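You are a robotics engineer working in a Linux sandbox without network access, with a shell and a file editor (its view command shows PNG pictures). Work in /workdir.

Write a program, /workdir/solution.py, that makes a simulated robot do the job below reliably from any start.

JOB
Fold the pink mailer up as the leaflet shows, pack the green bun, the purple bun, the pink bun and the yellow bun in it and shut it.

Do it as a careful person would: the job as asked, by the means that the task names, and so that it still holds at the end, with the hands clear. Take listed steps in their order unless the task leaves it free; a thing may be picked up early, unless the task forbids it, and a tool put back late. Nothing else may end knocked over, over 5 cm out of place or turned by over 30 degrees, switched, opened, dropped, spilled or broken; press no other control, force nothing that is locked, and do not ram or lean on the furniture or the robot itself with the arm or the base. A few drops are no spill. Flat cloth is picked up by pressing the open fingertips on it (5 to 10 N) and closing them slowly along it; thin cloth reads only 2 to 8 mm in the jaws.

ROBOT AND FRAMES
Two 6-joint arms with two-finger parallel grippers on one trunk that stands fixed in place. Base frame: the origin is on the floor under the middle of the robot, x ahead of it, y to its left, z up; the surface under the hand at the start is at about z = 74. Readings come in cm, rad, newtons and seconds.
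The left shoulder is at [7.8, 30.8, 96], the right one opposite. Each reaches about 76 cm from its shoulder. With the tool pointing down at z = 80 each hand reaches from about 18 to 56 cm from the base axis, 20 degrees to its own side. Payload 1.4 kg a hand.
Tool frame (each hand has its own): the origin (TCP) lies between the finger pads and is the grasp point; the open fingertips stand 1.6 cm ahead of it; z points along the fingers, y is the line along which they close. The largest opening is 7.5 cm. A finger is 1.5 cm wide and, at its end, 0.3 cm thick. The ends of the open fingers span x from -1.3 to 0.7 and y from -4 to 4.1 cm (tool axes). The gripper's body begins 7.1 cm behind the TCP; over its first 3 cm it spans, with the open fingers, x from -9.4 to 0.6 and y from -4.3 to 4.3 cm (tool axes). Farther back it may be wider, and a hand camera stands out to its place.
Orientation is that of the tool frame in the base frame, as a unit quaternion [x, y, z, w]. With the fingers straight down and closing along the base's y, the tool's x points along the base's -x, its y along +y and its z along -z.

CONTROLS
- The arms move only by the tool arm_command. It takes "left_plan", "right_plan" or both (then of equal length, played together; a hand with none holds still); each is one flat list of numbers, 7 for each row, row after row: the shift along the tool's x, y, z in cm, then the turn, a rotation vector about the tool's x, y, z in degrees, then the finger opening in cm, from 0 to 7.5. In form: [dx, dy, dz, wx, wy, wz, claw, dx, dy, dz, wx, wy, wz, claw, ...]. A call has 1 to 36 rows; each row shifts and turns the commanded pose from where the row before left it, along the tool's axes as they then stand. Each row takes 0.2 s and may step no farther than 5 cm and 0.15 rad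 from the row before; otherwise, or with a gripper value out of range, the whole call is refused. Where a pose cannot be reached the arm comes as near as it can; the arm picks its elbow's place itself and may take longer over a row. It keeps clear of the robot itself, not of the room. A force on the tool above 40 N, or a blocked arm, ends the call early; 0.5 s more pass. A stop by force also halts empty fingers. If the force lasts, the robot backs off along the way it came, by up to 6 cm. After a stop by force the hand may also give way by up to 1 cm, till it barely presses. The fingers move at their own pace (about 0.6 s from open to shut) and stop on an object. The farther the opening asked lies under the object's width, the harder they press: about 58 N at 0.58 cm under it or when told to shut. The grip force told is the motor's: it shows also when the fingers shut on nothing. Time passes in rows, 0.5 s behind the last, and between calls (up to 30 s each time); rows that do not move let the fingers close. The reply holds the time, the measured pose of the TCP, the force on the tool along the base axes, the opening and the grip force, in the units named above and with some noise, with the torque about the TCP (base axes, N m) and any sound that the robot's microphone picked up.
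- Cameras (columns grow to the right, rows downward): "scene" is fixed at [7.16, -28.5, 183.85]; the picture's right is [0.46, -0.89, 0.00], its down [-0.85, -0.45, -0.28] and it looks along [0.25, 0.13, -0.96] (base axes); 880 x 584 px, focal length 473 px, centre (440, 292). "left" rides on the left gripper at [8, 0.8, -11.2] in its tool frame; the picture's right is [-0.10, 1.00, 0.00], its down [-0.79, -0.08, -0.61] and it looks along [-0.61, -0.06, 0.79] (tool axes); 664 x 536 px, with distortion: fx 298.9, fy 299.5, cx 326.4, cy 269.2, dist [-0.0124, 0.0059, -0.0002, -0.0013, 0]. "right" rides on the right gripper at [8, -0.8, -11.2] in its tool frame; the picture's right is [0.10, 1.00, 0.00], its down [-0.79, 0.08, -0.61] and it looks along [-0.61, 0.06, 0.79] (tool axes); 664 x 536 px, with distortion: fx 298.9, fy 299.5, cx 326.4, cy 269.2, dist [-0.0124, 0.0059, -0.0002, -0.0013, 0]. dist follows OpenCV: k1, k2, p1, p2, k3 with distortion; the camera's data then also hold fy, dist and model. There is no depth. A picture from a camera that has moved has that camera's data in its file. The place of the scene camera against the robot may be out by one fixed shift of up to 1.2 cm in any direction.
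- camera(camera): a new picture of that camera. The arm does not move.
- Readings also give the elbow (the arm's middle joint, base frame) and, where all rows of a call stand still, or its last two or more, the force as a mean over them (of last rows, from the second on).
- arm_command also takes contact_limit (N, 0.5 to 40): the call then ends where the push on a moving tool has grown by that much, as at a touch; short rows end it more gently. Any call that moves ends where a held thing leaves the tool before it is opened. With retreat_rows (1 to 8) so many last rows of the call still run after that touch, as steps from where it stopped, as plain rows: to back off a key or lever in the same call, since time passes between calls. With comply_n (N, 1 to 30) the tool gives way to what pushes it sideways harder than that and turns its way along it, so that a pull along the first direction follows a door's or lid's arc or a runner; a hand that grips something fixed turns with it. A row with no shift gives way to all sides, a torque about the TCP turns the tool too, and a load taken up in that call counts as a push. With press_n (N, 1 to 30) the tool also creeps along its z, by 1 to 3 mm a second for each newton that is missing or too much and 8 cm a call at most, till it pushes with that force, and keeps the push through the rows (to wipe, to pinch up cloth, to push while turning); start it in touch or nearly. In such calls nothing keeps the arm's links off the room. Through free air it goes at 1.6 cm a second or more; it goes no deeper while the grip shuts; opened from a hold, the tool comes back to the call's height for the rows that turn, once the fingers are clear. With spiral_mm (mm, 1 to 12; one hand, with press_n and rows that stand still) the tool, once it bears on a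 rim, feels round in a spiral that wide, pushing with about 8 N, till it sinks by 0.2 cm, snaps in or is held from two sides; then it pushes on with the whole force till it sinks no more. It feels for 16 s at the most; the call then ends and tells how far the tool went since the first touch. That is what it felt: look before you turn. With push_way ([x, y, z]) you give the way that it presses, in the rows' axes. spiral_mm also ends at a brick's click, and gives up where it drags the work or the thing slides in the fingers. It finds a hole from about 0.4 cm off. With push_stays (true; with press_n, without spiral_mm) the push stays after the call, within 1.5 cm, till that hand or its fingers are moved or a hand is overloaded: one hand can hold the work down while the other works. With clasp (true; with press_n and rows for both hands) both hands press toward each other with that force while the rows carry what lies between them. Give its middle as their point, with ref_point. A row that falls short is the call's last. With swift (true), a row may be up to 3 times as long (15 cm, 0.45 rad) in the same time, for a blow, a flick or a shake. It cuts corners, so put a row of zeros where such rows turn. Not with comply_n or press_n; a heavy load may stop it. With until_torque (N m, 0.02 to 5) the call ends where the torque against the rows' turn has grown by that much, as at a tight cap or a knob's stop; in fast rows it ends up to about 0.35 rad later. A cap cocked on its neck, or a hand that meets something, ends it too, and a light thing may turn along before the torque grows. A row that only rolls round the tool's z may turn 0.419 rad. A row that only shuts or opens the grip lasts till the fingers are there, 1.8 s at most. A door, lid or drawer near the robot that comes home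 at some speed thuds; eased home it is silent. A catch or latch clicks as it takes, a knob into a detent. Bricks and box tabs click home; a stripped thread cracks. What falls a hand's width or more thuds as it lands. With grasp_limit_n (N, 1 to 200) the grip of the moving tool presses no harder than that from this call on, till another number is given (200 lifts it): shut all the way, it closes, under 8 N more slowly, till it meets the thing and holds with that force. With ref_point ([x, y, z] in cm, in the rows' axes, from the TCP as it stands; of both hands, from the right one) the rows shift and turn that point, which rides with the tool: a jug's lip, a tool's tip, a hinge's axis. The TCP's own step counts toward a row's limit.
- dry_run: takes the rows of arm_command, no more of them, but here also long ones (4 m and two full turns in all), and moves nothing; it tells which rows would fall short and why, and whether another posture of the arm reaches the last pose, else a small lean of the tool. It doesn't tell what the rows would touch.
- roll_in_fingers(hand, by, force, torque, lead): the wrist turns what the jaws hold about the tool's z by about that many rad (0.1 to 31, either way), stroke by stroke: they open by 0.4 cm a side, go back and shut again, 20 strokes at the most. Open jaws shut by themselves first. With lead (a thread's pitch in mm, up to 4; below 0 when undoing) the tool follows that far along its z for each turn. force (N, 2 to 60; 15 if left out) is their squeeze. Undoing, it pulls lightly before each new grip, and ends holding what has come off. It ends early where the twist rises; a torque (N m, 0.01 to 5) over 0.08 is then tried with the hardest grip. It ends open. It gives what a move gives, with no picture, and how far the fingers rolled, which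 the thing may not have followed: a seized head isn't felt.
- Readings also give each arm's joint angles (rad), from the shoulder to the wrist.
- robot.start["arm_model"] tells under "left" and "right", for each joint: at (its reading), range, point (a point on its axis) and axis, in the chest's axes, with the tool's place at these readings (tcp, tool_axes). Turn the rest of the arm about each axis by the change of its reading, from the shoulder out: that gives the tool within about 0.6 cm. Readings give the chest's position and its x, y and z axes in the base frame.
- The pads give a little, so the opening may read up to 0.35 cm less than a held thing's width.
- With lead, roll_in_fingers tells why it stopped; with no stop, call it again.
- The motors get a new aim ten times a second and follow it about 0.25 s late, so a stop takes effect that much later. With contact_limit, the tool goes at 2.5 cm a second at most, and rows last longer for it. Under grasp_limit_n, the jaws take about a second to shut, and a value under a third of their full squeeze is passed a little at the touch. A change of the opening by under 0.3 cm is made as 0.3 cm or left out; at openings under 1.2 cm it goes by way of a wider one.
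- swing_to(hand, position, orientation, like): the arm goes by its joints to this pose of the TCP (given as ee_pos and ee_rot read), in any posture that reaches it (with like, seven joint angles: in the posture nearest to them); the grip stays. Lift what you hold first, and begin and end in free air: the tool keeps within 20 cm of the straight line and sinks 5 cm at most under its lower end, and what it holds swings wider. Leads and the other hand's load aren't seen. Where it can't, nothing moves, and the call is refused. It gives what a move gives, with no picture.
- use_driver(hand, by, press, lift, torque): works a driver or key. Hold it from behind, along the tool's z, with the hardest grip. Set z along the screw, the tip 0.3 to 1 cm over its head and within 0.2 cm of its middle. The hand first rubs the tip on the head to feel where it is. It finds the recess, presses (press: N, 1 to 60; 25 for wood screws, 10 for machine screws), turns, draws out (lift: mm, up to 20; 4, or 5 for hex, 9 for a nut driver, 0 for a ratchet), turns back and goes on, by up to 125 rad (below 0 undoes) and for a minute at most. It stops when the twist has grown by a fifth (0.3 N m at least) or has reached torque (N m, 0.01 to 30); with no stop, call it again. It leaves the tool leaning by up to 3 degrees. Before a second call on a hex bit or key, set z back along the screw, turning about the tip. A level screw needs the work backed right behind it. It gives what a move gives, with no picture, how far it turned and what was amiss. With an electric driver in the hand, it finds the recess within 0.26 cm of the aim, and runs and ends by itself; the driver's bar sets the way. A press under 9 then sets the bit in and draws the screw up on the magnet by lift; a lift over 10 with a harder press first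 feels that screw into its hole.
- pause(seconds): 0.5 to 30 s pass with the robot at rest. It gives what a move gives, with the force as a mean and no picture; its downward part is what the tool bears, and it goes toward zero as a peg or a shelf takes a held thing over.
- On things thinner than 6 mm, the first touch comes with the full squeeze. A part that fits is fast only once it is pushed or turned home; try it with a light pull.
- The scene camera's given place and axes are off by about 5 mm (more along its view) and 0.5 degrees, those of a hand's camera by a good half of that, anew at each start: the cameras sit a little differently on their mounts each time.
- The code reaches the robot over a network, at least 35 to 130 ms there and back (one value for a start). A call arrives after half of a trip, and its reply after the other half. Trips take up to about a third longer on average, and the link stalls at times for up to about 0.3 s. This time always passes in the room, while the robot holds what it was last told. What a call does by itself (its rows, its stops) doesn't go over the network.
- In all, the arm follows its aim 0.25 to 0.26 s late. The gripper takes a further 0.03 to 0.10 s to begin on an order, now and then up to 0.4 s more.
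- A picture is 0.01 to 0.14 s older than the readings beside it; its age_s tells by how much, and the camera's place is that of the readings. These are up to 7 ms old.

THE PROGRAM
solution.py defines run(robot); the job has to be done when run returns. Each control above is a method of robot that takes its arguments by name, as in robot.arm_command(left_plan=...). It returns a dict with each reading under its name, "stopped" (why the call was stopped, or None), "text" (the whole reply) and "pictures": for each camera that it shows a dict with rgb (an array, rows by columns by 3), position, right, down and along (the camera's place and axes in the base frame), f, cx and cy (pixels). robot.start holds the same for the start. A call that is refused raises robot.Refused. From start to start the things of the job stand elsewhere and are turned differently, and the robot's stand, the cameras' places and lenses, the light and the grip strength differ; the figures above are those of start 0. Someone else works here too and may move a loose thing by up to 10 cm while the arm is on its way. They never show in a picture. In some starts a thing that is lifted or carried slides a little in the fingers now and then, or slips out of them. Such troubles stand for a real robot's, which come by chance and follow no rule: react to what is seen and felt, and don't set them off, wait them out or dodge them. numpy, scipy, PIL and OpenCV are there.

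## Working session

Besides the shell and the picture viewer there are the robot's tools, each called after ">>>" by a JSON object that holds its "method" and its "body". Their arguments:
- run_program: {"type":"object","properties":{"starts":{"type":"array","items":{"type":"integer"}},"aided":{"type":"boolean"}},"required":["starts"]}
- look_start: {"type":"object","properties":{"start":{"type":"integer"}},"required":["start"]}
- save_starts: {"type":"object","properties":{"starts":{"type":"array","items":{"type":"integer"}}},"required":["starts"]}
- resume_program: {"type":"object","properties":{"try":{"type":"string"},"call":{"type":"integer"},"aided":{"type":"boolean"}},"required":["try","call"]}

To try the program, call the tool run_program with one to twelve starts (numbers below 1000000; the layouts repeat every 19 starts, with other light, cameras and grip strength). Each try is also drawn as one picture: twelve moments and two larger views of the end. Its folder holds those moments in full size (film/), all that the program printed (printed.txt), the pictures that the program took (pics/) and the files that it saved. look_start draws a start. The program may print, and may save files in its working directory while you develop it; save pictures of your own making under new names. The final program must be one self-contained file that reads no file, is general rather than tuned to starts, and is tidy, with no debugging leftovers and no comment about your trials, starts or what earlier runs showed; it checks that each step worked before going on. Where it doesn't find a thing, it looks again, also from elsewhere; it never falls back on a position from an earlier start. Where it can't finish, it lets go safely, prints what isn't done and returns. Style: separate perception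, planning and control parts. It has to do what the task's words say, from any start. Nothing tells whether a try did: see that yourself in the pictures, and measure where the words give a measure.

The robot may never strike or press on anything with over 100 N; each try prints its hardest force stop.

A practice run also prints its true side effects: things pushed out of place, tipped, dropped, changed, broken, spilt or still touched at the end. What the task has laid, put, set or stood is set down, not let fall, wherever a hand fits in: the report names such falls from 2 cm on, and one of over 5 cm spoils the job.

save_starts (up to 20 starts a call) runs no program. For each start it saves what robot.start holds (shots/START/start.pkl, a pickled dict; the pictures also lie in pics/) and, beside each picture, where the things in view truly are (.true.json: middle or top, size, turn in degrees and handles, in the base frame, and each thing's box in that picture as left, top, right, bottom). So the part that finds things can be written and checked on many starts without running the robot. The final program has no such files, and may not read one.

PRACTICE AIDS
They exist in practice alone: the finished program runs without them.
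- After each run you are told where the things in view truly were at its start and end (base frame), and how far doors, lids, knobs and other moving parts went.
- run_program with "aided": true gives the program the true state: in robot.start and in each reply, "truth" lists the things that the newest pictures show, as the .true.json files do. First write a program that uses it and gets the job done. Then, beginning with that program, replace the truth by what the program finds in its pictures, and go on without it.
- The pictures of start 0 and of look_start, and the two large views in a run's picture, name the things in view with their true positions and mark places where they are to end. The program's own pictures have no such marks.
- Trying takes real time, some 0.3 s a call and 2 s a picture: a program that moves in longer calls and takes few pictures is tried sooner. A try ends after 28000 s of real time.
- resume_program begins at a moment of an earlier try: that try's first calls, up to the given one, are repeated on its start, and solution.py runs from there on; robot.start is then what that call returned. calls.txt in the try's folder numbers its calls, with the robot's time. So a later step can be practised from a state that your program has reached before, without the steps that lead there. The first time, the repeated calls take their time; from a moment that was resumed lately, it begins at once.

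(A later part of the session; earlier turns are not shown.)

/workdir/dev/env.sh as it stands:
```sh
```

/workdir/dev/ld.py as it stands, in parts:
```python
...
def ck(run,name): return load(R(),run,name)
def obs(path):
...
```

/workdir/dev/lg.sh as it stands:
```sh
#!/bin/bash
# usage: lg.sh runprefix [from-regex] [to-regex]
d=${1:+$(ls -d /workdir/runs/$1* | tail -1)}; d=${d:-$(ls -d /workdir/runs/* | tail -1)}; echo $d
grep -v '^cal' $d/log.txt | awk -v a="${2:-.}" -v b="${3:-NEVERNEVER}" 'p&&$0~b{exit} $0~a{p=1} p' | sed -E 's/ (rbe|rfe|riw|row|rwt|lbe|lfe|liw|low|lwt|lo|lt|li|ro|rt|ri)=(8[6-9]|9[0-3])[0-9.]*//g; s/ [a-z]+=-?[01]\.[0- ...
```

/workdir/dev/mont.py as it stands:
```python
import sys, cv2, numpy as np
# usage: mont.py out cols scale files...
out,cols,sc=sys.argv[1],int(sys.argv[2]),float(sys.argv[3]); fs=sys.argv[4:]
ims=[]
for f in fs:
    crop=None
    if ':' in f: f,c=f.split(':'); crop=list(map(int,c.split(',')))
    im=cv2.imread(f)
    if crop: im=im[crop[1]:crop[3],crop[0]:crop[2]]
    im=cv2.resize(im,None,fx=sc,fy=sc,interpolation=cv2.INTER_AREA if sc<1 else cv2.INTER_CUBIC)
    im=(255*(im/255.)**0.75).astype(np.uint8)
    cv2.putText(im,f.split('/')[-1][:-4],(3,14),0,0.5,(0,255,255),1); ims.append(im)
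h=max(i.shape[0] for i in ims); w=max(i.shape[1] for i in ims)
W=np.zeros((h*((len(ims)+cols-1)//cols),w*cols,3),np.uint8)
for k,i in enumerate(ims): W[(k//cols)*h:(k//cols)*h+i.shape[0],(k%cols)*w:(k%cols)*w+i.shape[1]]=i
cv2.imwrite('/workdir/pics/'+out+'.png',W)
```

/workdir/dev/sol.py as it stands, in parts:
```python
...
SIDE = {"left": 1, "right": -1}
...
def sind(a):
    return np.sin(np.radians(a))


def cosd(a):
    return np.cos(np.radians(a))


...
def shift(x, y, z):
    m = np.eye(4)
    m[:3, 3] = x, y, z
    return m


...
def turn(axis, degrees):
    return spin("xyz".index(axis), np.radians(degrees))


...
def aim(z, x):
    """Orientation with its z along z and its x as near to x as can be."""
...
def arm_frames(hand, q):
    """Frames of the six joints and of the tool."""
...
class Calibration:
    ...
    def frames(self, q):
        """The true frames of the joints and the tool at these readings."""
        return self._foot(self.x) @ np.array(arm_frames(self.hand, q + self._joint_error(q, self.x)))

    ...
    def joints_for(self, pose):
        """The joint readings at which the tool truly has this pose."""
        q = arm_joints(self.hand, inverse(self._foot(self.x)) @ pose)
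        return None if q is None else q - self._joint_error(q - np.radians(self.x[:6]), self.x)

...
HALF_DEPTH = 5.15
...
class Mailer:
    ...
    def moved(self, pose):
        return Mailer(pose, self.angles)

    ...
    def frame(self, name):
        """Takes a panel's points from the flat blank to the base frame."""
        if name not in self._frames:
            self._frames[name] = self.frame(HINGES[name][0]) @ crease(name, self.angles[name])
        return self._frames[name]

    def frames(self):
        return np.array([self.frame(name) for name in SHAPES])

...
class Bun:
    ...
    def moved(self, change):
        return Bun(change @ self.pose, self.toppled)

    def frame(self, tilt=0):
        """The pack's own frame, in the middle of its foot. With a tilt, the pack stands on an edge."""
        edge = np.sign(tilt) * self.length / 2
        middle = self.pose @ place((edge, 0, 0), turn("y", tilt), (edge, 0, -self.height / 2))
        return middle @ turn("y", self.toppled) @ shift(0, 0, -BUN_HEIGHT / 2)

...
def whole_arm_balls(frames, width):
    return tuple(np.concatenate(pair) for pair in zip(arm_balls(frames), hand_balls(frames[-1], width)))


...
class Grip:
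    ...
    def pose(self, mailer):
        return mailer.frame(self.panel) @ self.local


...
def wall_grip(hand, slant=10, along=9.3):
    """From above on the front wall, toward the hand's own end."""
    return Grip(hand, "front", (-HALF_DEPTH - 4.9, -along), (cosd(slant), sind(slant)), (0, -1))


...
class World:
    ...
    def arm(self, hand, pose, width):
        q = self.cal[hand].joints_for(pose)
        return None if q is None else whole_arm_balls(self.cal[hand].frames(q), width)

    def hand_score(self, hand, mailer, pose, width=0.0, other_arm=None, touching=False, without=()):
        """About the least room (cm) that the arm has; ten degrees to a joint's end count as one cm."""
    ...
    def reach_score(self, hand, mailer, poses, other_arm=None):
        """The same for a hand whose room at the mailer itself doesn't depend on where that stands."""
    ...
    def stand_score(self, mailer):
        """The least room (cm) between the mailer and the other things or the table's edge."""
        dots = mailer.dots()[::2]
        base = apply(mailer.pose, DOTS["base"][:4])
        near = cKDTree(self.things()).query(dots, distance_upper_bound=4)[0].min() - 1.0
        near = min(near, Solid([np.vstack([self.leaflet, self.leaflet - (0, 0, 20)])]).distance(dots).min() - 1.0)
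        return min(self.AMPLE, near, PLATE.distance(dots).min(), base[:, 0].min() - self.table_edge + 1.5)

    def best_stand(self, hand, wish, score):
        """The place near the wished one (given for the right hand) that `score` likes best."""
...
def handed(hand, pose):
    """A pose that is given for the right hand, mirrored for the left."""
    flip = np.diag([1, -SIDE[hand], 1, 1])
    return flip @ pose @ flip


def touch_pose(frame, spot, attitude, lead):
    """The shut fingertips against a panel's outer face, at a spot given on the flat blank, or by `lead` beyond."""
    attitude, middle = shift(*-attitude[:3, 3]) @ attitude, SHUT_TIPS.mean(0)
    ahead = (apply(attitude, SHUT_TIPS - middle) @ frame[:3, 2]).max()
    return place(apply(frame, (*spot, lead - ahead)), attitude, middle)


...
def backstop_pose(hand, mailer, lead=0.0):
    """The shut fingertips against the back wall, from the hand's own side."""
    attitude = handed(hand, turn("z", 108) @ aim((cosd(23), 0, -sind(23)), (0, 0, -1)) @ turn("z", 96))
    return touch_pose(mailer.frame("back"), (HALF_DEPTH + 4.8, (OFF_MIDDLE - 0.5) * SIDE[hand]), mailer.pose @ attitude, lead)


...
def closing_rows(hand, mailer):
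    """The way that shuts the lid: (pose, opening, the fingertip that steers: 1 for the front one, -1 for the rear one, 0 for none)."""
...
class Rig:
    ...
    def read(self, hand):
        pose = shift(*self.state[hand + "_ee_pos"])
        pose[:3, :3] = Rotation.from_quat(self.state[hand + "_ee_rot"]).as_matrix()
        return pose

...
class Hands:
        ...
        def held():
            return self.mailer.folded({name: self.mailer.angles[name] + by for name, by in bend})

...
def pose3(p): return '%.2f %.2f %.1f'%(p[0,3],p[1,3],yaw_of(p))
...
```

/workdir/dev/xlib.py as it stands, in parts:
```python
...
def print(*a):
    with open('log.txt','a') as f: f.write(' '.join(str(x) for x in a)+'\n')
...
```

```bash
cd /workdir/dev; . ./env.sh; cat > tl1.py <<'E'
from ld import *
import glob
def gap(job,m,pl,wl,pr,wr,read=True):
    cal=job.rig.cal
    ql,qr=cal['left'].joints_for(pl),cal['right'].joints_for(pr)
    fl,fr=(arm_frames('left',ql),arm_frames('right',qr)) if read else (cal['left'].frames(ql),cal['right'].frames(qr))
    (a,ra),(b,rb)=whole_arm_balls(fl,wl),whole_arm_balls(fr,wr)
    d=np.linalg.norm(a[:,None]-b,axis=2)-ra[:,None]-rb
    i,j=np.unravel_index(d.argmin(),d.shape)
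    return d.min(),i,j
for s in (19,20,21,22,23,24,25,30,32,33):
    run='077_start%d'%s
    job=ck(run,'fold_tuck')
    log=open('/workdir/runs/%s/log.txt'%run).read().split('## shut the lid 0')[1]
    n=int([l for l in log.split('\n') if ' see ' in l][0].split('#')[1].split()[0])
    _,m,_,_=obs('/workdir/runs/%s/obs_%03d.pkl'%(run,n))
    b=backstop_pose('right',m,0.1)
    print(s,pose3(m.pose),'meet' if 'meet' in log else '')
    for rd in (True,False):
        print('   ',' '.join('%.1f(%d,%d)'%gap(job,m,p,w,b,0,rd) for p,w,_ in closing_rows('left',m)[::2]))
E
python3 tl1.py
```

```text
19 28.52 16.31 11.0 
    4.4(20,10) 3.2(20,10) 2.6(20,11) 2.3(14,9) 2.0(14,9) 1.9(14,8) 3.8(14,7) 3.5(20,27) 2.8(20,27) 1.5(14,8) 0.8(14,9)
    5.1(20,10) 4.0(20,10) 3.1(17,19) 3.1(14,9) 2.7(14,8) 3.2(14,7) 4.7(20,27) 4.7(20,27) 3.9(20,27) 2.4(20,27) 1.7(20,27)
20 28.32 7.83 2.2 meet
    2.8(20,9) 1.6(14,7) 0.7(14,9) -0.2(14,8) 0.2(14,8) 2.1(14,7) 4.2(20,27) 4.2(20,27) 3.4(20,27) 2.0(20,27) 1.3(20,27)
    3.2(20,9) 1.5(14,7) 0.7(14,9) -0.0(14,8) 0.5(14,8) 2.6(14,7) 4.7(20,27) 4.7(20,27) 3.9(20,27) 2.4(20,27) 1.7(20,27)
21 28.32 12.21 5.3 
    4.3(20,9) 3.8(20,10) 2.0(14,9) 1.3(14,8) 1.0(14,8) 2.1(14,7) 5.1(20,27) 4.9(20,27) 4.2(20,27) 2.5(14,8) 2.0(14,9)
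    4.1(20,9) 3.6(20,10) 2.0(14,9) 1.3(14,8) 1.3(14,8) 2.5(14,7) 4.7(20,27) 4.7(20,27) 3.9(20,27) 2.4(20,27) 1.7(20,27)
22 26.26 7.75 2.0 
    3.4(14,7) 1.7(14,7) 0.7(14,9) -0.0(14,8) 0.2(14,8) 2.3(14,7) 4.2(20,27) 4.1(20,27) 3.5(20,27) 2.4(20,27) 1.9(20,27)
    3.2(20,9) 1.6(14,7) 0.8(14,9) 0.1(14,8) 0.5(14,8) 2.5(14,7) 4.7(20,27) 4.7(20,27) 3.9(20,27) 2.4(20,27) 1.7(20,27)
23 29.30 3.89 -1.2 meet
    1.6(20,8) 0.4(14,6) -1.0(14,8) -0.7(14,7) 0.1(14,7) 3.1(14,7) 4.7(14,3) 6.2(14,3) 5.0(20,27) 2.8(20,27) 1.8(20,27)
    2.9(20,9) 1.1(14,7) 0.4(14,9) -0.3(14,8) 0.2(14,8) 2.4(14,7) 4.7(20,27) 4.7(20,27) 3.9(20,27) 2.4(20,27) 1.8(20,27)
24 30.31 9.93 5.0 meet
    3.1(20,9) 2.2(14,7) 1.0(14,8) 0.1(14,8) 0.5(14,7) 2.0(14,7) 5.3(14,4) 5.3(20,27) 4.2(20,27) 2.4(20,27) 1.5(20,27)
    3.7(20,9) 2.6(14,7) 1.3(14,9) 0.6(14,8) 0.8(14,8) 2.5(14,7) 4.7(20,27) 4.7(20,27) 3.9(20,27) 2.4(20,27) 1.7(20,27)
25 28.40 9.91 5.1 
    3.9(20,9) 3.2(20,10) 1.7(14,9) 0.9(14,8) 0.6(14,8) 2.0(14,8) 4.3(20,27) 4.2(20,27) 3.4(20,27) 2.3(20,27) 1.7(20,27)
    3.8(20,9) 2.8(14,7) 1.5(14,9) 0.8(14,8) 0.9(14,8) 2.5(14,7) 4.7(20,27) 4.7(20,27) 3.9(20,27) 2.4(20,27) 1.7(20,27)
30 28.80 8.33 2.1 
    3.5(20,9) 1.8(14,7) 1.0(14,8) 0.2(14,8) 0.7(14,8) 2.7(14,7) 4.8(20,27) 4.8(20,27) 3.8(20,27) 2.3(20,27) 1.5(20,27)
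    3.3(14,7) 1.6(14,7) 0.8(14,9) 0.1(14,8) 0.6(14,8) 2.8(14,7) 4.7(20,27) 4.7(20,27) 3.9(20,27) 2.4(20,27) 1.7(20,27)
32 29.40 8.08 2.2 meet
    2.8(20,9) 1.8(14,7) 0.8(14,8) 0.0(14,8) 0.4(14,8) 2.3(14,7) 4.9(20,27) 5.0(20,27) 3.9(20,27) 2.1(20,27) 1.2(20,27)
    3.5(20,9) 2.0(14,7) 1.1(14,9) 0.3(14,8) 0.6(14,8) 2.6(14,7) 4.7(20,27) 4.7(20,27) 3.9(20,27) 2.4(20,27) 1.7(20,27)
33 32.09 9.57 5.6 
    3.7(20,9) 2.9(20,10) 1.9(14,9) 1.1(14,8) 0.7(14,8) 1.3(14,7) 4.0(14,7) 4.6(20,27) 3.8(20,27) 1.5(14,8) 1.1(14,8)
    4.0(20,9) 3.4(20,10) 2.2(14,9) 1.6(14,8) 1.3(14,8) 2.1(14,7) 4.7(20,27) 4.7(20,27) 3.9(20,27) 2.4(14,8) 1.7(20,27)
```

```bash
cd /workdir/dev; . ./env.sh; grep -n "present(" src/*; cat > tl2.py <<'E'
from ld import *
import sol, itertools, sys
from multiprocessing import Pool
def bs(hand,m,lead,heading,slope,roll,y):
    attitude = handed(hand, turn("z", heading) @ aim((cosd(slope), 0, -sind(slope)), (0, 0, -1)) @ turn("z", roll))
    return touch_pose(m.frame("back"), (HALF_DEPTH + 4.8, y * SIDE[hand]), m.pose @ attitude, lead)
def one(a):
    s,par=a
    job=ck('077_start%d'%s,'fold_tuck'); w=job.world; m0=job.mailer; grip=wall_grip('right',25,5.5)
    sol.note=lambda *a:None
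    def parts(pose):
        m=m0.moved(pose); held=grip.pose(m); b=bs('right',m,0,*par)
        own=[held,held@shift(0,0,-5),bs('right',m,-1.5,*par),b]
        return (w.stand_score(m),w.reach_score('right',m,own),w.reach_score('left',m,[r[0] for r in closing_rows('left',m)[::2]],w.arm('right',b,0.0)))
    st=w.best_stand('right',(32,14,0),lambda p:min(parts(p)))
    m=m0.moved(st)
    return s,par,pose3(st),np.array(parts(st)),w.hand_score('right',m,bs('right',m,0,*par),0,touching=True)
if __name__=='__main__':
    with Pool(4) as p:
        for r in p.imap(one,[(s,par) for par in ((108,23,96,1.5),(100,23,96,1.5),(115,23,96,1.5),(108,23,96,3),(108,15,96,1.5)) for s in (20,23,24,33)]): print(*r)
E
nproc; time python3 tl2.py
```

```text
src/50_hands.py:238:    def present(self, grip, poses, wish=None, folds=({},), staying=True, own_poses=lambda mailer: []):
src/60_fold.py:138:        self.present(grip, lambda m: [push_pose(hand, m, kind, a) @ shift(0, 0, -back) for a, back in stops], wish)
src/60_fold.py:179:        self.present(grip, lambda m: [end_push_row(hand, m, 4, 0, 4.4, 60, -3.0)[0] @ shift(0, 0, -4),
src/60_fold.py:200:        self.present(holder, lambda m: [grip.pose(m) @ shift(0, 0, -4), grip.pose(m.folded({"back": 92}))])
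src/60_fold.py:295:            self.present(grip, lambda m: [ears_pose(other, m, z) for z in (2, 8)], (39, 2, -3), own_poses=rolling)
src/60_fold.py:298:            self.present(self.steady(other), rolling, (39, -2, 3))
src/70_pack.py:150:        self.present(self.steady(holder), poses(OTHER[holder]), (33, 0, 0), staying=False, own_poses=poses(holder))
src/75_shut.py:15:            self.present(self.steady(OTHER[hand], *self.LID_HOLD),
src/75_shut.py:58:            self.present(self.steady(other, *self.LID_HOLD), lambda m: [row[0] for row in closing_rows(hand, m)[::4]], (32, 14, 0),
2
20 (108, 23, 96, 1.5) 29.00 16.00 9.0 [1.5  1.08 0.98] 1.5
23 (108, 23, 96, 1.5) 29.00 12.00 3.0 [1.19 1.37 0.91] 1.5
24 (108, 23, 96, 1.5) 30.00 14.00 6.0 [1.5  1.41 1.05] 1.5
33 (108, 23, 96, 1.5) 32.00 12.00 6.0 [1.04 0.99 0.8 ] 1.5
20 (100, 23, 96, 1.5) 32.00 14.00 0.0 [ 1.5   1.5  -0.08] 1.5
23 (100, 23, 96, 1.5) 32.00 14.00 0.0 [ 1.5   1.5  -0.08] 1.5
24 (100, 23, 96, 1.5) 32.00 14.00 0.0 [ 1.5   1.5  -0.08] 1.5
33 (100, 23, 96, 1.5) 32.00 14.00 0.0 [ 1.5   1.5  -0.08] 1.5
20 (115, 23, 96, 1.5) 30.00 14.00 3.0 [1.5  1.48 0.81] 1.5
23 (115, 23, 96, 1.5) 30.00 12.00 0.0 [1.5  1.5  0.74] 1.5
24 (115, 23, 96, 1.5) 31.00 14.00 3.0 [1.5  1.5  0.89] 1.5
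33 (115, 23, 96, 1.5) 32.00 10.00 0.0 [1.5  1.47 0.68] 1.5
20 (108, 23, 96, 3) 29.00 12.00 6.0 [1.5  1.15 1.08] 1.5
23 (108, 23, 96, 3) 30.00 12.00 6.0 [1.5  0.97 0.97] 1.5
24 (108, 23, 96, 3) 30.00 12.00 6.0 [1.5  1.31 1.14] 1.5
33 (108, 23, 96, 3) 32.00 10.00 6.0 [1.04 0.88 0.89] 1.5
20 (108, 15, 96, 1.5) 29.00 12.00 6.0 [1.5  1.15 1.08] 1.5
23 (108, 15, 96, 1.5) 30.00 12.00 6.0 [1.5  0.97 0.97] 1.3649198867155836
24 (108, 15, 96, 1.5) 30.00 12.00 6.0 [1.5  1.31 1.14] 1.4071031991062097
33 (108, 15, 96, 1.5) 32.00 10.00 6.0 [1.04 0.88 0.89] 1.5
real	0m20.680s
user	0m40.473s
sys	0m0.169s
```

```bash
cd /workdir/dev; . ./env.sh; W=230 ./lg.sh 077_start27 '## pack the purple bun 0' '## pack the purple bun 4' | head -90
```

```text
/workdir/runs/077_start27
## pack the purple bun 0
pick purple 1.00 0 0 0 False
sight purple 32.00 45.00 0.0 0 0.90
sight purple 32.00 45.00 0.0 0 0.91
sight purple 32.00 45.00 -2.0 0 0.84
t629 #392 bun w 4.79 f 5.9 l p -1.2 46.2 3.5 e 0.01 0.09 -0.03 F 0 0 1 | (34.7 -1.3 0) fw=89.1
    purple bun [33.8, 44.4, 76.0] in box [-0.9 45.7  2. ] yaw 0 tilt 0
  !! call 395 ['stopped in row 15 (left hand): the held thing left the tool; the commanded pose is now the measured one']
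XX Setback('the arm was stopped: stopped in row 15 (left hand): the held thing left the tool; the commanded pose is now the measured one') pack:2545 move:1758 play:1741
## pack the purple bun 1
t644 #398 see sr 32.90 -1.10 -0.7 moved [ 0.03 -0.01 -0.68] share 0.58/448 f=89 b=89 | (34.7 -1.3 0) bw=89.3 fw=89.1
t647 #403 see lrs 32.67 -1.07 -0.5 moved [-0.23  0.02  0.24] share 0.60/630 f=89 b=89 | (34.7 -1.3 0)
    seen scene 79.85 8.68 -2.0 0 ['yellow'] 0.37
    seen scene 35.31 7.07 16.0 0 ['yellow'] 0.31
    seen scene 35.26 7.00 21.0 0 ['yellow'] 0.30
    seen right 35.74 9.55 11.0 0 ['pink'] 0.42
    seen left 34.97 7.59 23.0 0 [] 0.31
t656 #408 see l 32.87 -1.12 -0.1 moved [ 0.2  -0.05  0.42] share 0.68/131 f=89 b=89 | (34.7 -1.3 0) bw=89.3 fw=89.1
    seen left 35.18 7.11 -79.1 90 ['purple'] 0.60
    seen left 33.71 1.39 -4.1 0 ['green'] 0.37
found purple 35.18 7.11 -79.1 90 in box 2.30 8.24 -79.0 False
pick purple 0.23 -10 90 90 True
sight purple 33.70 2.76 99.9 90 0.27
XX Setback('the purple bun is not as it was seen') pack:2529 tidy:2501 pick_bun:2447 sight_bun:2441
## pack the purple bun 2
t668 #414 see sr 32.98 -1.12 -0.8 moved [ 0.1   0.   -0.68] share 0.58/402 f=89 b=89 | (34.7 -1.3 0) bw=89.3 fw=89.1
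t674 #419 see lrs 32.75 -1.05 -0.5 moved [-0.23  0.07  0.24] share 0.59/639 f=89 b=89 | (34.7 -1.3 0)
    seen scene 79.85 8.68 -2.0 0 ['yellow'] 0.37
    seen scene 35.97 3.66 7.0 0 ['pink'] 0.31
    seen scene 35.31 7.07 16.0 0 ['yellow'] 0.31
    seen scene 35.26 7.00 21.0 0 ['yellow'] 0.31
    seen right 35.74 9.55 11.0 0 ['yellow'] 0.41
    seen left 35.18 7.73 19.0 0 [] 0.32
t682 #424 see l 32.91 -1.08 -0.1 moved [ 0.16 -0.03  0.47] share 0.69/132 f=89 b=89 | (34.7 -1.3 0) bw=89.3 fw=89.1
    seen left 35.21 7.17 -77.1 90 ['purple'] 0.63
    seen left 33.74 1.44 -0.1 0 ['green'] 0.38
found purple 35.21 7.17 -77.1 90 in box 2.29 8.25 -77.0 False
pick purple 0.21 40 90 90 True
sight purple 33.42 3.25 93.9 90 0.31
XX Setback('the purple bun is not as it was seen') pack:2529 tidy:2501 pick_bun:2447 sight_bun:2441
## pack the purple bun 3
t691 #430 see sr 32.88 -1.01 -0.6 moved [-0.03  0.07 -0.59] share 0.58/412 f=89 b=89 | (34.7 -1.3 0) bw=89.3 fw=89.1
t694 #435 see lrs 32.71 -0.99 -0.5 moved [-0.17  0.02  0.18] share 0.58/651 f=89 b=89 | (34.7 -1.3 0)
    seen scene 79.85 8.68 -4.0 0 ['yellow'] 0.37
    seen scene 35.31 7.07 16.0 0 ['yellow'] 0.31
    seen scene 35.26 7.00 21.0 0 ['yellow'] 0.31
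    seen right 35.57 9.85 7.0 0 ['yellow'] 0.41
    seen left 35.19 7.85 13.0 0 [] 0.33
    seen left 35.23 7.83 10.0 0 [] 0.33
t703 #440 see l 32.84 -1.17 -0.2 moved [ 0.13 -0.17  0.27] share 0.70/127 f=89 b=89 | (34.7 -1.3 0) bw=89.3 fw=89.1
    seen left 35.16 7.08 -79.2 90 ['purple'] 0.63
    seen left 33.67 1.35 -2.2 0 ['green'] 0.37
found purple 35.16 7.08 -79.2 90 in box 2.29 8.26 -79.0 False
pick purple 0.22 -10 90 90 True
sight purple 33.66 2.75 99.8 90 0.27
XX Setback('the purple bun is not as it was seen') pack:2529 tidy:2501 pick_bun:2447 sight_bun:2441
```

```bash
cd /workdir/dev; . ./env.sh; W=230 ./lg.sh 077_start29 '## clear the table 0' '## clear the table 4' | head -70;  cat src/33_things.py
```

```text
/workdir/runs/077_start29
## clear the table 0
    seen scene 57.78 -25.05 -25.0 0 ['yellow'] 0.81
    seen scene 57.80 -25.06 -25.0 0 ['yellow'] 0.80
    seen scene 75.69 27.30 -25.0 0 ['green'] 0.77
    seen scene 49.96 37.08 31.0 0 ['purple'] 0.76
    seen scene 64.19 -37.76 -16.0 0 ['pink'] 0.58
found yellow 57.78 -25.05 -25.0 0 in box 23.39 -20.70 -8.7 False
found green 75.69 27.30 -25.0 0 in box 25.85 34.57 -8.7 False
found purple 49.96 37.08 31.0 0 in box -1.59 36.72 47.3 False
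found pink 64.19 -37.76 -16.0 0 in box 33.12 -31.10 0.3 False
pick purple 0.98 0 0 0 False
sight purple 49.87 37.27 31.0 0 0.90
sight purple 47.35 33.96 33.0 0 0.15
XX Setback('the purple bun is not as it was seen') clear_table:2511 tidy:2501 pick_bun:2451 sight_bun:2441
## clear the table 1
t38 #41 see sr 40.96 1.25 -16.3 moved [-0.15 -0.19  0.02] share 0.87/351  | (41.0 1.7 -16) 
t43 #46 see lrs 40.98 1.42 -16.3 moved [-0.02  0.17  0.  ] share 0.86/648  | (41.0 1.7 -16) 
    seen scene 45.01 32.26 32.0 0 ['purple'] 0.71
found purple 45.01 32.26 32.0 0 in box -4.80 30.73 48.3 False
pick purple 1.00 0 0 0 False
sight purple 45.06 32.40 32.0 0 0.87
sight purple 45.12 32.54 32.0 0 0.86
sight purple 45.12 32.54 30.0 0 0.84
t57 #54 bun w 4.77 f 6.8 l p -5.0 30.7 3.3 e -0.03 0.07 -0.23 F 0 -0 0 | (41.0 1.7 -16) 
    purple bun [44.7, 32.6, 76.0] in box [-4.96 30.72  2.  ] yaw -43 tilt 0
siding purple 0.88 44.00 49.00 0.0
t62 #59 set w 4.77 l p -10.8 46.4 3.3 e -0.06 -0.04 0.03 F -1 -1 3 | (41.0 1.7 -16) 
    purple bun [43.4, 49.1, 76.0] in box [-10.76  46.23   2.  ] yaw 16 tilt 0
pick yellow 0.96 10 0 0 False
sight yellow 58.11 -25.17 -25.0 0 0.87
sight yellow 58.16 -25.40 -25.0 0 0.88
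sight yellow 58.16 -25.40 -25.0 0 0.89
t78 #70 bun w 4.77 f 5.5 r p 23.7 -20.6 3.4 e 0.13 0.04 -0.03 F 1 0 2 | (41.0 1.7 -16) 
    yellow bun [58.0, -24.6, 76.0] in box [ 23.59 -20.6    2.  ] yaw -8 tilt 0
siding yellow 0.85 50.00 -49.00 0.0
t84 #75 set w 4.77 r p 22.6 -46.0 3.4 e 0.10 -0.04 0.14 F -0 0 2 | (41.0 1.7 -16) 
    yellow bun [50.0, -48.6, 76.0] in box [ 22.52 -45.87   2.  ] yaw 16 tilt 0
pick green 0.32 58 0 0 False
sight green 76.65 27.53 -31.0 0 0.87
sight green 75.60 27.71 -39.0 0 0.33
XX Setback('the green bun is not as it was seen') clear_table:2511 tidy:2501 pick_bun:2451 sight_bun:2441
## clear the table 2
t96 #86 see sr 40.99 1.16 -16.4 moved [ 0.09 -0.25 -0.05] share 0.87/352  | (41.0 1.7 -16) 
t102 #91 see lrs 40.98 1.39 -16.4 moved [-0.08  0.21 -0.  ] share 0.86/643  | (41.0 1.7 -16) 
    seen scene 75.72 27.20 -29.0 0 ['green'] 0.78
    seen scene 75.76 27.24 -29.0 0 ['green'] 0.77
found green 75.72 27.20 -29.0 0 in box 26.07 34.55 -12.6 False
pick green 0.25 58 0 0 False
sight green 75.40 27.65 -27.0 0 0.83
sight green 82.11 25.99 -26.0 0 -0.01
XX Setback('the green bun is not as it was seen') clear_table:2511 tidy:2501 pick_bun:2451 sight_bun:2441
## clear the table 3
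t111 #99 see sr 40.95 1.38 -16.3 moved [-0.02 -0.02  0.05] share 0.88/406  | (41.0 1.7 -16) 
t116 #104 see lrs 41.01 1.39 -16.3 moved [ 0.06  0.03 -0.03] share 0.85/645  | (41.0 1.7 -16) 
    seen scene 75.72 27.20 -29.0 0 ['green'] 0.77
    seen scene 75.76 27.24 -29.0 0 ['green'] 0.76
found green 75.72 27.20 -29.0 0 in box 26.05 34.54 -12.7 False
pick green 0.25 58 0 0 False
sight green 75.83 27.59 -29.0 0 0.88
sight green 76.85 27.03 -28.0 0 0.07
XX Setback('the green bun is not as it was seen') clear_table:2511 tidy:2501 pick_bun:2451 sight_bun:2441
LEAFLET_WIDTH, LEAFLET_HEIGHT, LEAFLET_LEAN = 42.0, 30.6, 29.5


def leaflet_points(flat):
    """Points (across, up) of the leaning leaflet, from the middle of its foot."""
    return apply(turn("y", LEAFLET_LEAN), np.c_[np.zeros(len(flat)), flat])


def find_leaflet(views):
    """Where the middle of the leaflet's foot stands: its white margin is to be brighter than what is round it."""
    corners = np.array([(-1, 0), (1, 0), (1, 2), (-1, 2)]) * (LEAFLET_WIDTH / 2, LEAFLET_HEIGHT / 2)
    rim, ways = along_rim(corners, 2.5)
    out = ways[:, ::-1] * (1, -1)
    best, steps = np.array([66.0, 0.0, 0.0]), [np.arange(-n, n + 1) for n in (9, 17, 4)]
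    for size in (2.0, 0.8, 0.3):
        grid = best + np.stack(np.meshgrid(*steps), -1).reshape(-1, 3) * (size, size, 2.5 * size)
        poses = np.array([on_table(*g) for g in grid])
        score = np.zeros(len(grid))
        for view in views:
            paper = cv2.morphologyEx(view.paper, cv2.MORPH_CLOSE, np.ones((7, 7)))
            seen = []
            for sign in (-1, 1):
                points = np.einsum("kij,nj->kni", poses[:, :3, :3], leaflet_points(rim + sign * size * out))
                pixels, depth = view.project(points + poses[:, None, :3, 3])
                seen.append((sample(paper, pixels), sample(view.wood, pixels), view.holds(pixels) & (depth > 5)))
            (inner, bare, known), (outer, table, known_too) = seen
            score += ((inner * (1 - outer) * (1 + table) - bare) * known * known_too).sum(1)
        best, steps = grid[score.argmax()], [np.arange(-3, 4)] * 3
    return on_table(*best), float(score.max())


def leaflet_dots(pose):
    """Points all over the leaflet and its prop."""
    across = np.linspace(-LEAFLET_WIDTH / 2, LEAFLET_WIDTH / 2, 25)
    face = leaflet_points(np.array([(y, h) for y in across for h in np.linspace(0.3, LEAFLET_HEIGHT, 18)]))
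    ends = [(x, y, z) for y in across[[0, -1]] for x in np.arange(2, 17, 2) for z in np.arange(0.3, 1.7 * x, 2) if z < 18]
    return apply(pose, np.vstack([face, ends]))


def find_table(views):
    """The least x at which the table top is seen, and how far it is seen to reach on each hand's side."""
    xs, ys = np.arange(6, 60, 0.5), np.arange(-64, 64, 0.5)
    ground = np.stack(np.meshgrid(xs, ys, [TABLE], indexing="ij"), -1)[:, :, 0]
    seen = np.zeros(ground.shape[:2], bool)
    for view in views:
        pixels, depth = view.project(ground)
        seen |= (sample(view.wood, pixels) > 0.5) & view.holds(pixels) & (depth > 5)
    wide = ys[seen.sum(0) > 20]
    return float(xs[np.argmax(seen.sum(1) > 25)]), {"left": wide.max(initial=50), "right": -wide.min(initial=-50)}
```

```bash
cd /workdir/dev; . ./env.sh; ls ../runs/077_start29/pics | tr '\n' ' ' | cut -c1-900; echo; ls ../runs/077_start27/pics | tr '\n' ' ' | tail -c 900; sed -n 76,100p ../runs/077_start29/calls.txt | tr '\n' ';'
```

```text
000_left.json 000_left.png 000_right.json 000_right.png 000_scene.json 000_scene.png 001_left.json 001_left.png 002_right.json 002_right.png 003_scene.json 003_scene.png 006_scene.json 006_scene.png 010_left.json 010_left.png 011_right.json 011_right.png 014_left.json 014_left.png 015_right.json 015_right.png 018_left.json 018_left.png 019_right.json 019_right.png 021_left.json 021_left.png 022_right.json 022_right.png 025_left.json 025_left.png 026_right.json 026_right.png 028_left.json 028_left.png 029_right.json 029_right.png 031_left.json 031_left.png 033_right.json 033_right.png 037_scene.json 037_scene.png 038_scene.json 038_scene.png 040_left.json 040_left.png 043_left.json 043_left.png 045_scene.json 045_scene.png 046_right.json 046_right.png 050_left.json 050_left.png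 051_right.json 051_right.png 052_scene.json 052_scene.png 053_scene.json 053_scene.png 055_left.json 055_left.pn

466_left.json 466_left.png 469_left.json 469_left.png 471_scene.json 471_scene.png 472_right.json 472_right.png 475_left.json 475_left.png 476_right.json 476_right.png 477_scene.json 477_scene.png 478_scene.json 478_scene.png 479_right.json 479_right.png 480_left.json 480_left.png 482_left.json 482_left.png 485_left.json 485_left.png 487_scene.json 487_scene.png 488_right.json 488_right.png 491_left.json 491_left.png 492_right.json 492_right.png 493_scene.json 493_scene.png 494_scene.json 494_scene.png 495_right.json 495_right.png 496_left.json 496_left.png 498_left.json 498_left.png 501_left.json 501_left.png 503_scene.json 503_scene.png 504_right.json 504_right.png 507_left.json 507_left.png 508_right.json 508_right.png 509_scene.json 509_scene.png 510_scene.json 510_scene.png 511_right.json 511_right.png 512_left.json 512_left.png 514_left.json 514_left.png 517_left.json 517_left.png 76 85.8 s arm_command;77 87.3 s arm_command;78 87.4 s camera;79 89.5 s arm_command;80 92.4 s arm_command;81 92.5 s camera;82 94.3 s arm_command;83 94.4 s camera;84 96.2 s arm_command;85 96.2 s camera;86 96.4 s camera;87 99.8 s arm_command;88 102.1 s arm_command;89 102.2 s camera;90 102.3 s camera;91 102.4 s camera;92 103.2 s camera;93 108.2 s arm_command;94 108.2 s camera;95 110.1 s arm_command;96 110.2 s camera;97 111.9 s arm_command;98 112.0 s camera;99 112.2 s camera;100 115.5 s arm_command;
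```

```bash
cd /workdir/dev; . ./env.sh; R=../runs/077_start29/pics; Q=../runs/077_start27/pics; ls $Q | grep -E "^4(0|1)[0-9].*png" | tr '\n' ' '; python3 mont.py m 3 0.7 $R/081_left.png $R/083_left.png $R/096_left.png $R/094_left.png $Q/408_left.png $Q/411_left.png
```

```text
403_left.png 404_right.png 405_scene.png 407_left.png 409_left.png 411_left.png [ WARN:0@0.008] global loadsave.cpp:275 findDecoder imread_('../runs/077_start29/pics/081_left.png'): can't open/read file: check file path/integrity
Traceback (most recent call last):
  File "/workdir/dev/mont.py", line 10, in <module>
    im=cv2.resize(im,None,fx=sc,fy=sc,interpolation=cv2.INTER_AREA if sc<1 else cv2.INTER_CUBIC)
cv2.error: OpenCV(4.12.0) /io/opencv/modules/imgproc/src/resize.cpp:4208: error: (-215:Assertion failed) !ssize.empty() in function 'resize'
```

View /workdir/pics/m.png

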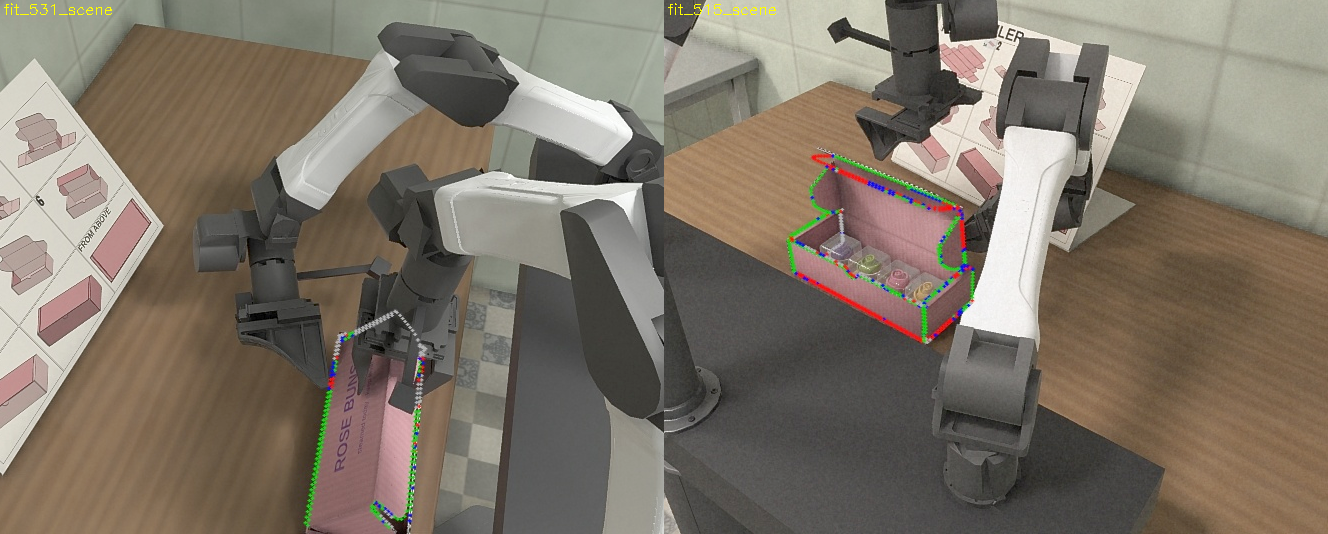

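```bash
cd /workdir/dev; . ./env.sh; R=../runs/077_start29/pics; Q=../runs/077_start27/pics; ls $R | grep -E "^(0[7-9]|10).*left.png" | tr '\n' ' '; ls $Q | grep -E "^4(0|1|2)[0-9].*left.png" | tr '\n' ' '; python3 mont.py m 3 0.7 $R/08[0-4]_left.png $R/09[4-7]_left.png $Q/409_left.png $Q/411_left.png
```

```text
071_left.png 095_left.png 097_left.png 104_left.png 109_left.png 403_left.png 407_left.png 409_left.png 411_left.png 424_left.png 427_left.png 429_left.png [ WARN:0@0.007] global loadsave.cpp:275 findDecoder imread_('../runs/077_start29/pics/08[0-4]_left.png'): can't open/read file: check file path/integrity
Traceback (most recent call last):
  File "/workdir/dev/mont.py", line 10, in <module>
    im=cv2.resize(im,None,fx=sc,fy=sc,interpolation=cv2.INTER_AREA if sc<1 else cv2.INTER_CUBIC)
cv2.error: OpenCV(4.12.0) /io/opencv/modules/imgproc/src/resize.cpp:4208: error: (-215:Assertion failed) !ssize.empty() in function 'resize'
```

View /workdir/pics/m.png

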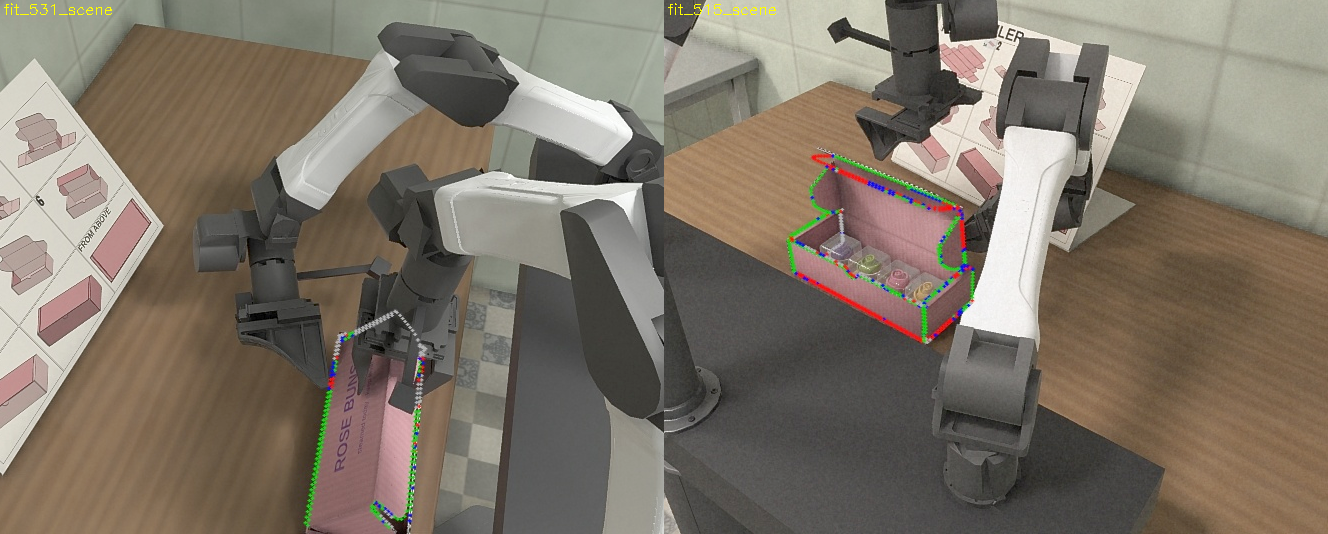

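```bash
cd /workdir/dev; . ./env.sh; R=../runs/077_start29/pics; Q=../runs/077_start27/pics; ls $R | grep -E "^1[123].*left.png" | tr '\n' ' '; python3 mont.py m 3 0.75 $R/095_left.png $R/097_left.png $R/109_left.png  $Q/409_left.png $Q/411_left.png $Q/429_left.png
```

```text
112_left.png 118_left.png 123_left.png 126_left.png 132_left.png 137_left.png 
```

View /workdir/pics/m.png

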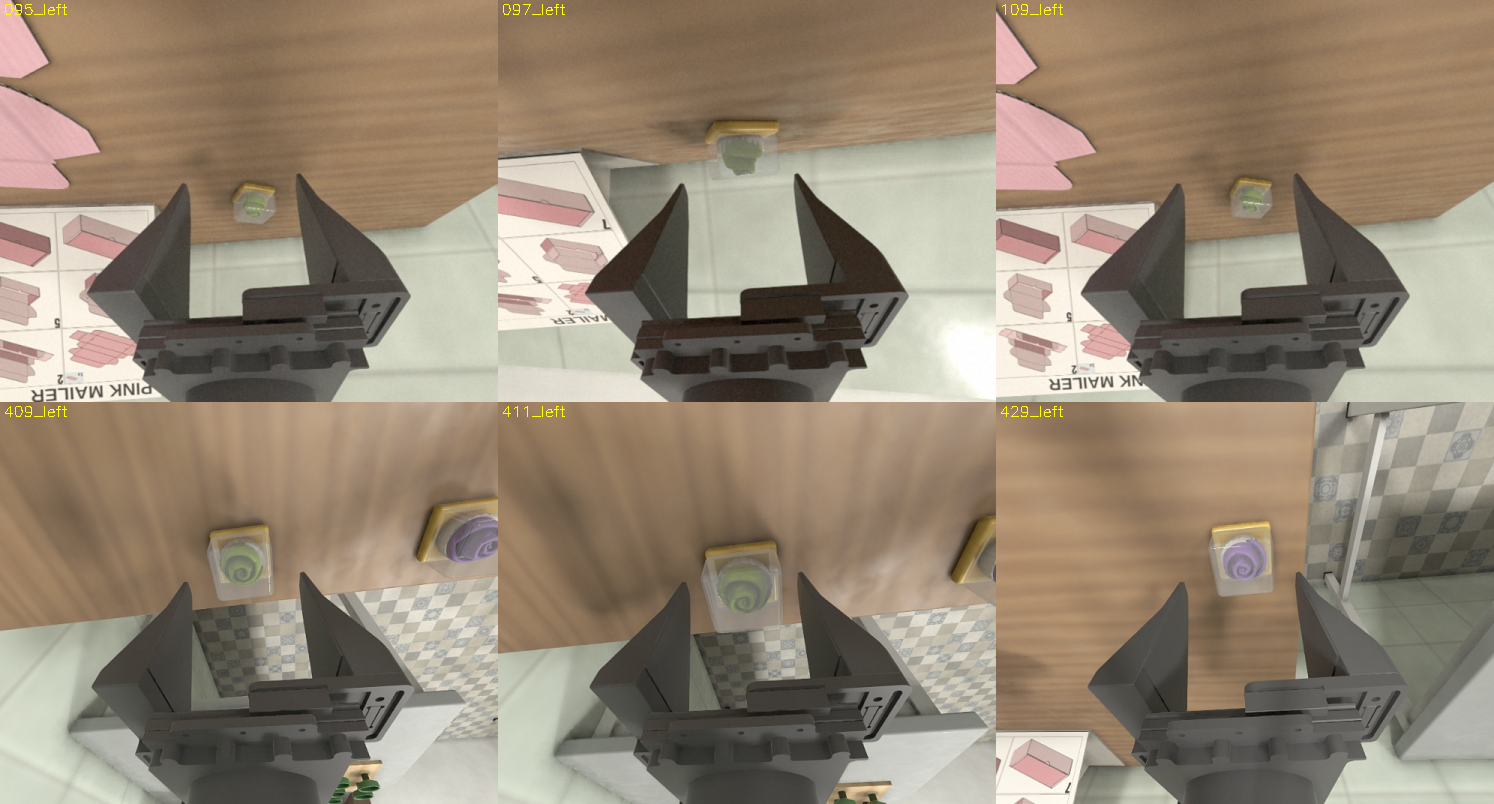

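```bash
cd /workdir/dev; . ./env.sh; Q=../runs/077_start27/pics; ls $Q | grep -E "^(4[3-9]|5).*png" | tr '\n' ' '; python3 mont.py m 3 0.75 $Q/448_left.png $Q/450_left.png $Q/453_left.png  $Q/464_left.png $Q/466_left.png $Q/469_left.png
```

```text
432_left.png 439_scene.png 440_right.png 443_left.png 444_right.png 445_scene.png 446_scene.png 447_right.png 448_left.png 450_left.png 453_left.png 455_scene.png 456_right.png 459_left.png 460_right.png 461_scene.png 462_scene.png 463_right.png 464_left.png 466_left.png 469_left.png 471_scene.png 472_right.png 475_left.png 476_right.png 477_scene.png 478_scene.png 479_right.png 480_left.png 482_left.png 485_left.png 487_scene.png 488_right.png 491_left.png 492_right.png 493_scene.png 494_scene.png 495_right.png 496_left.png 498_left.png 501_left.png 503_scene.png 504_right.png 507_left.png 508_right.png 509_scene.png 510_scene.png 511_right.png 512_left.png 514_left.png 517_left.png 
```

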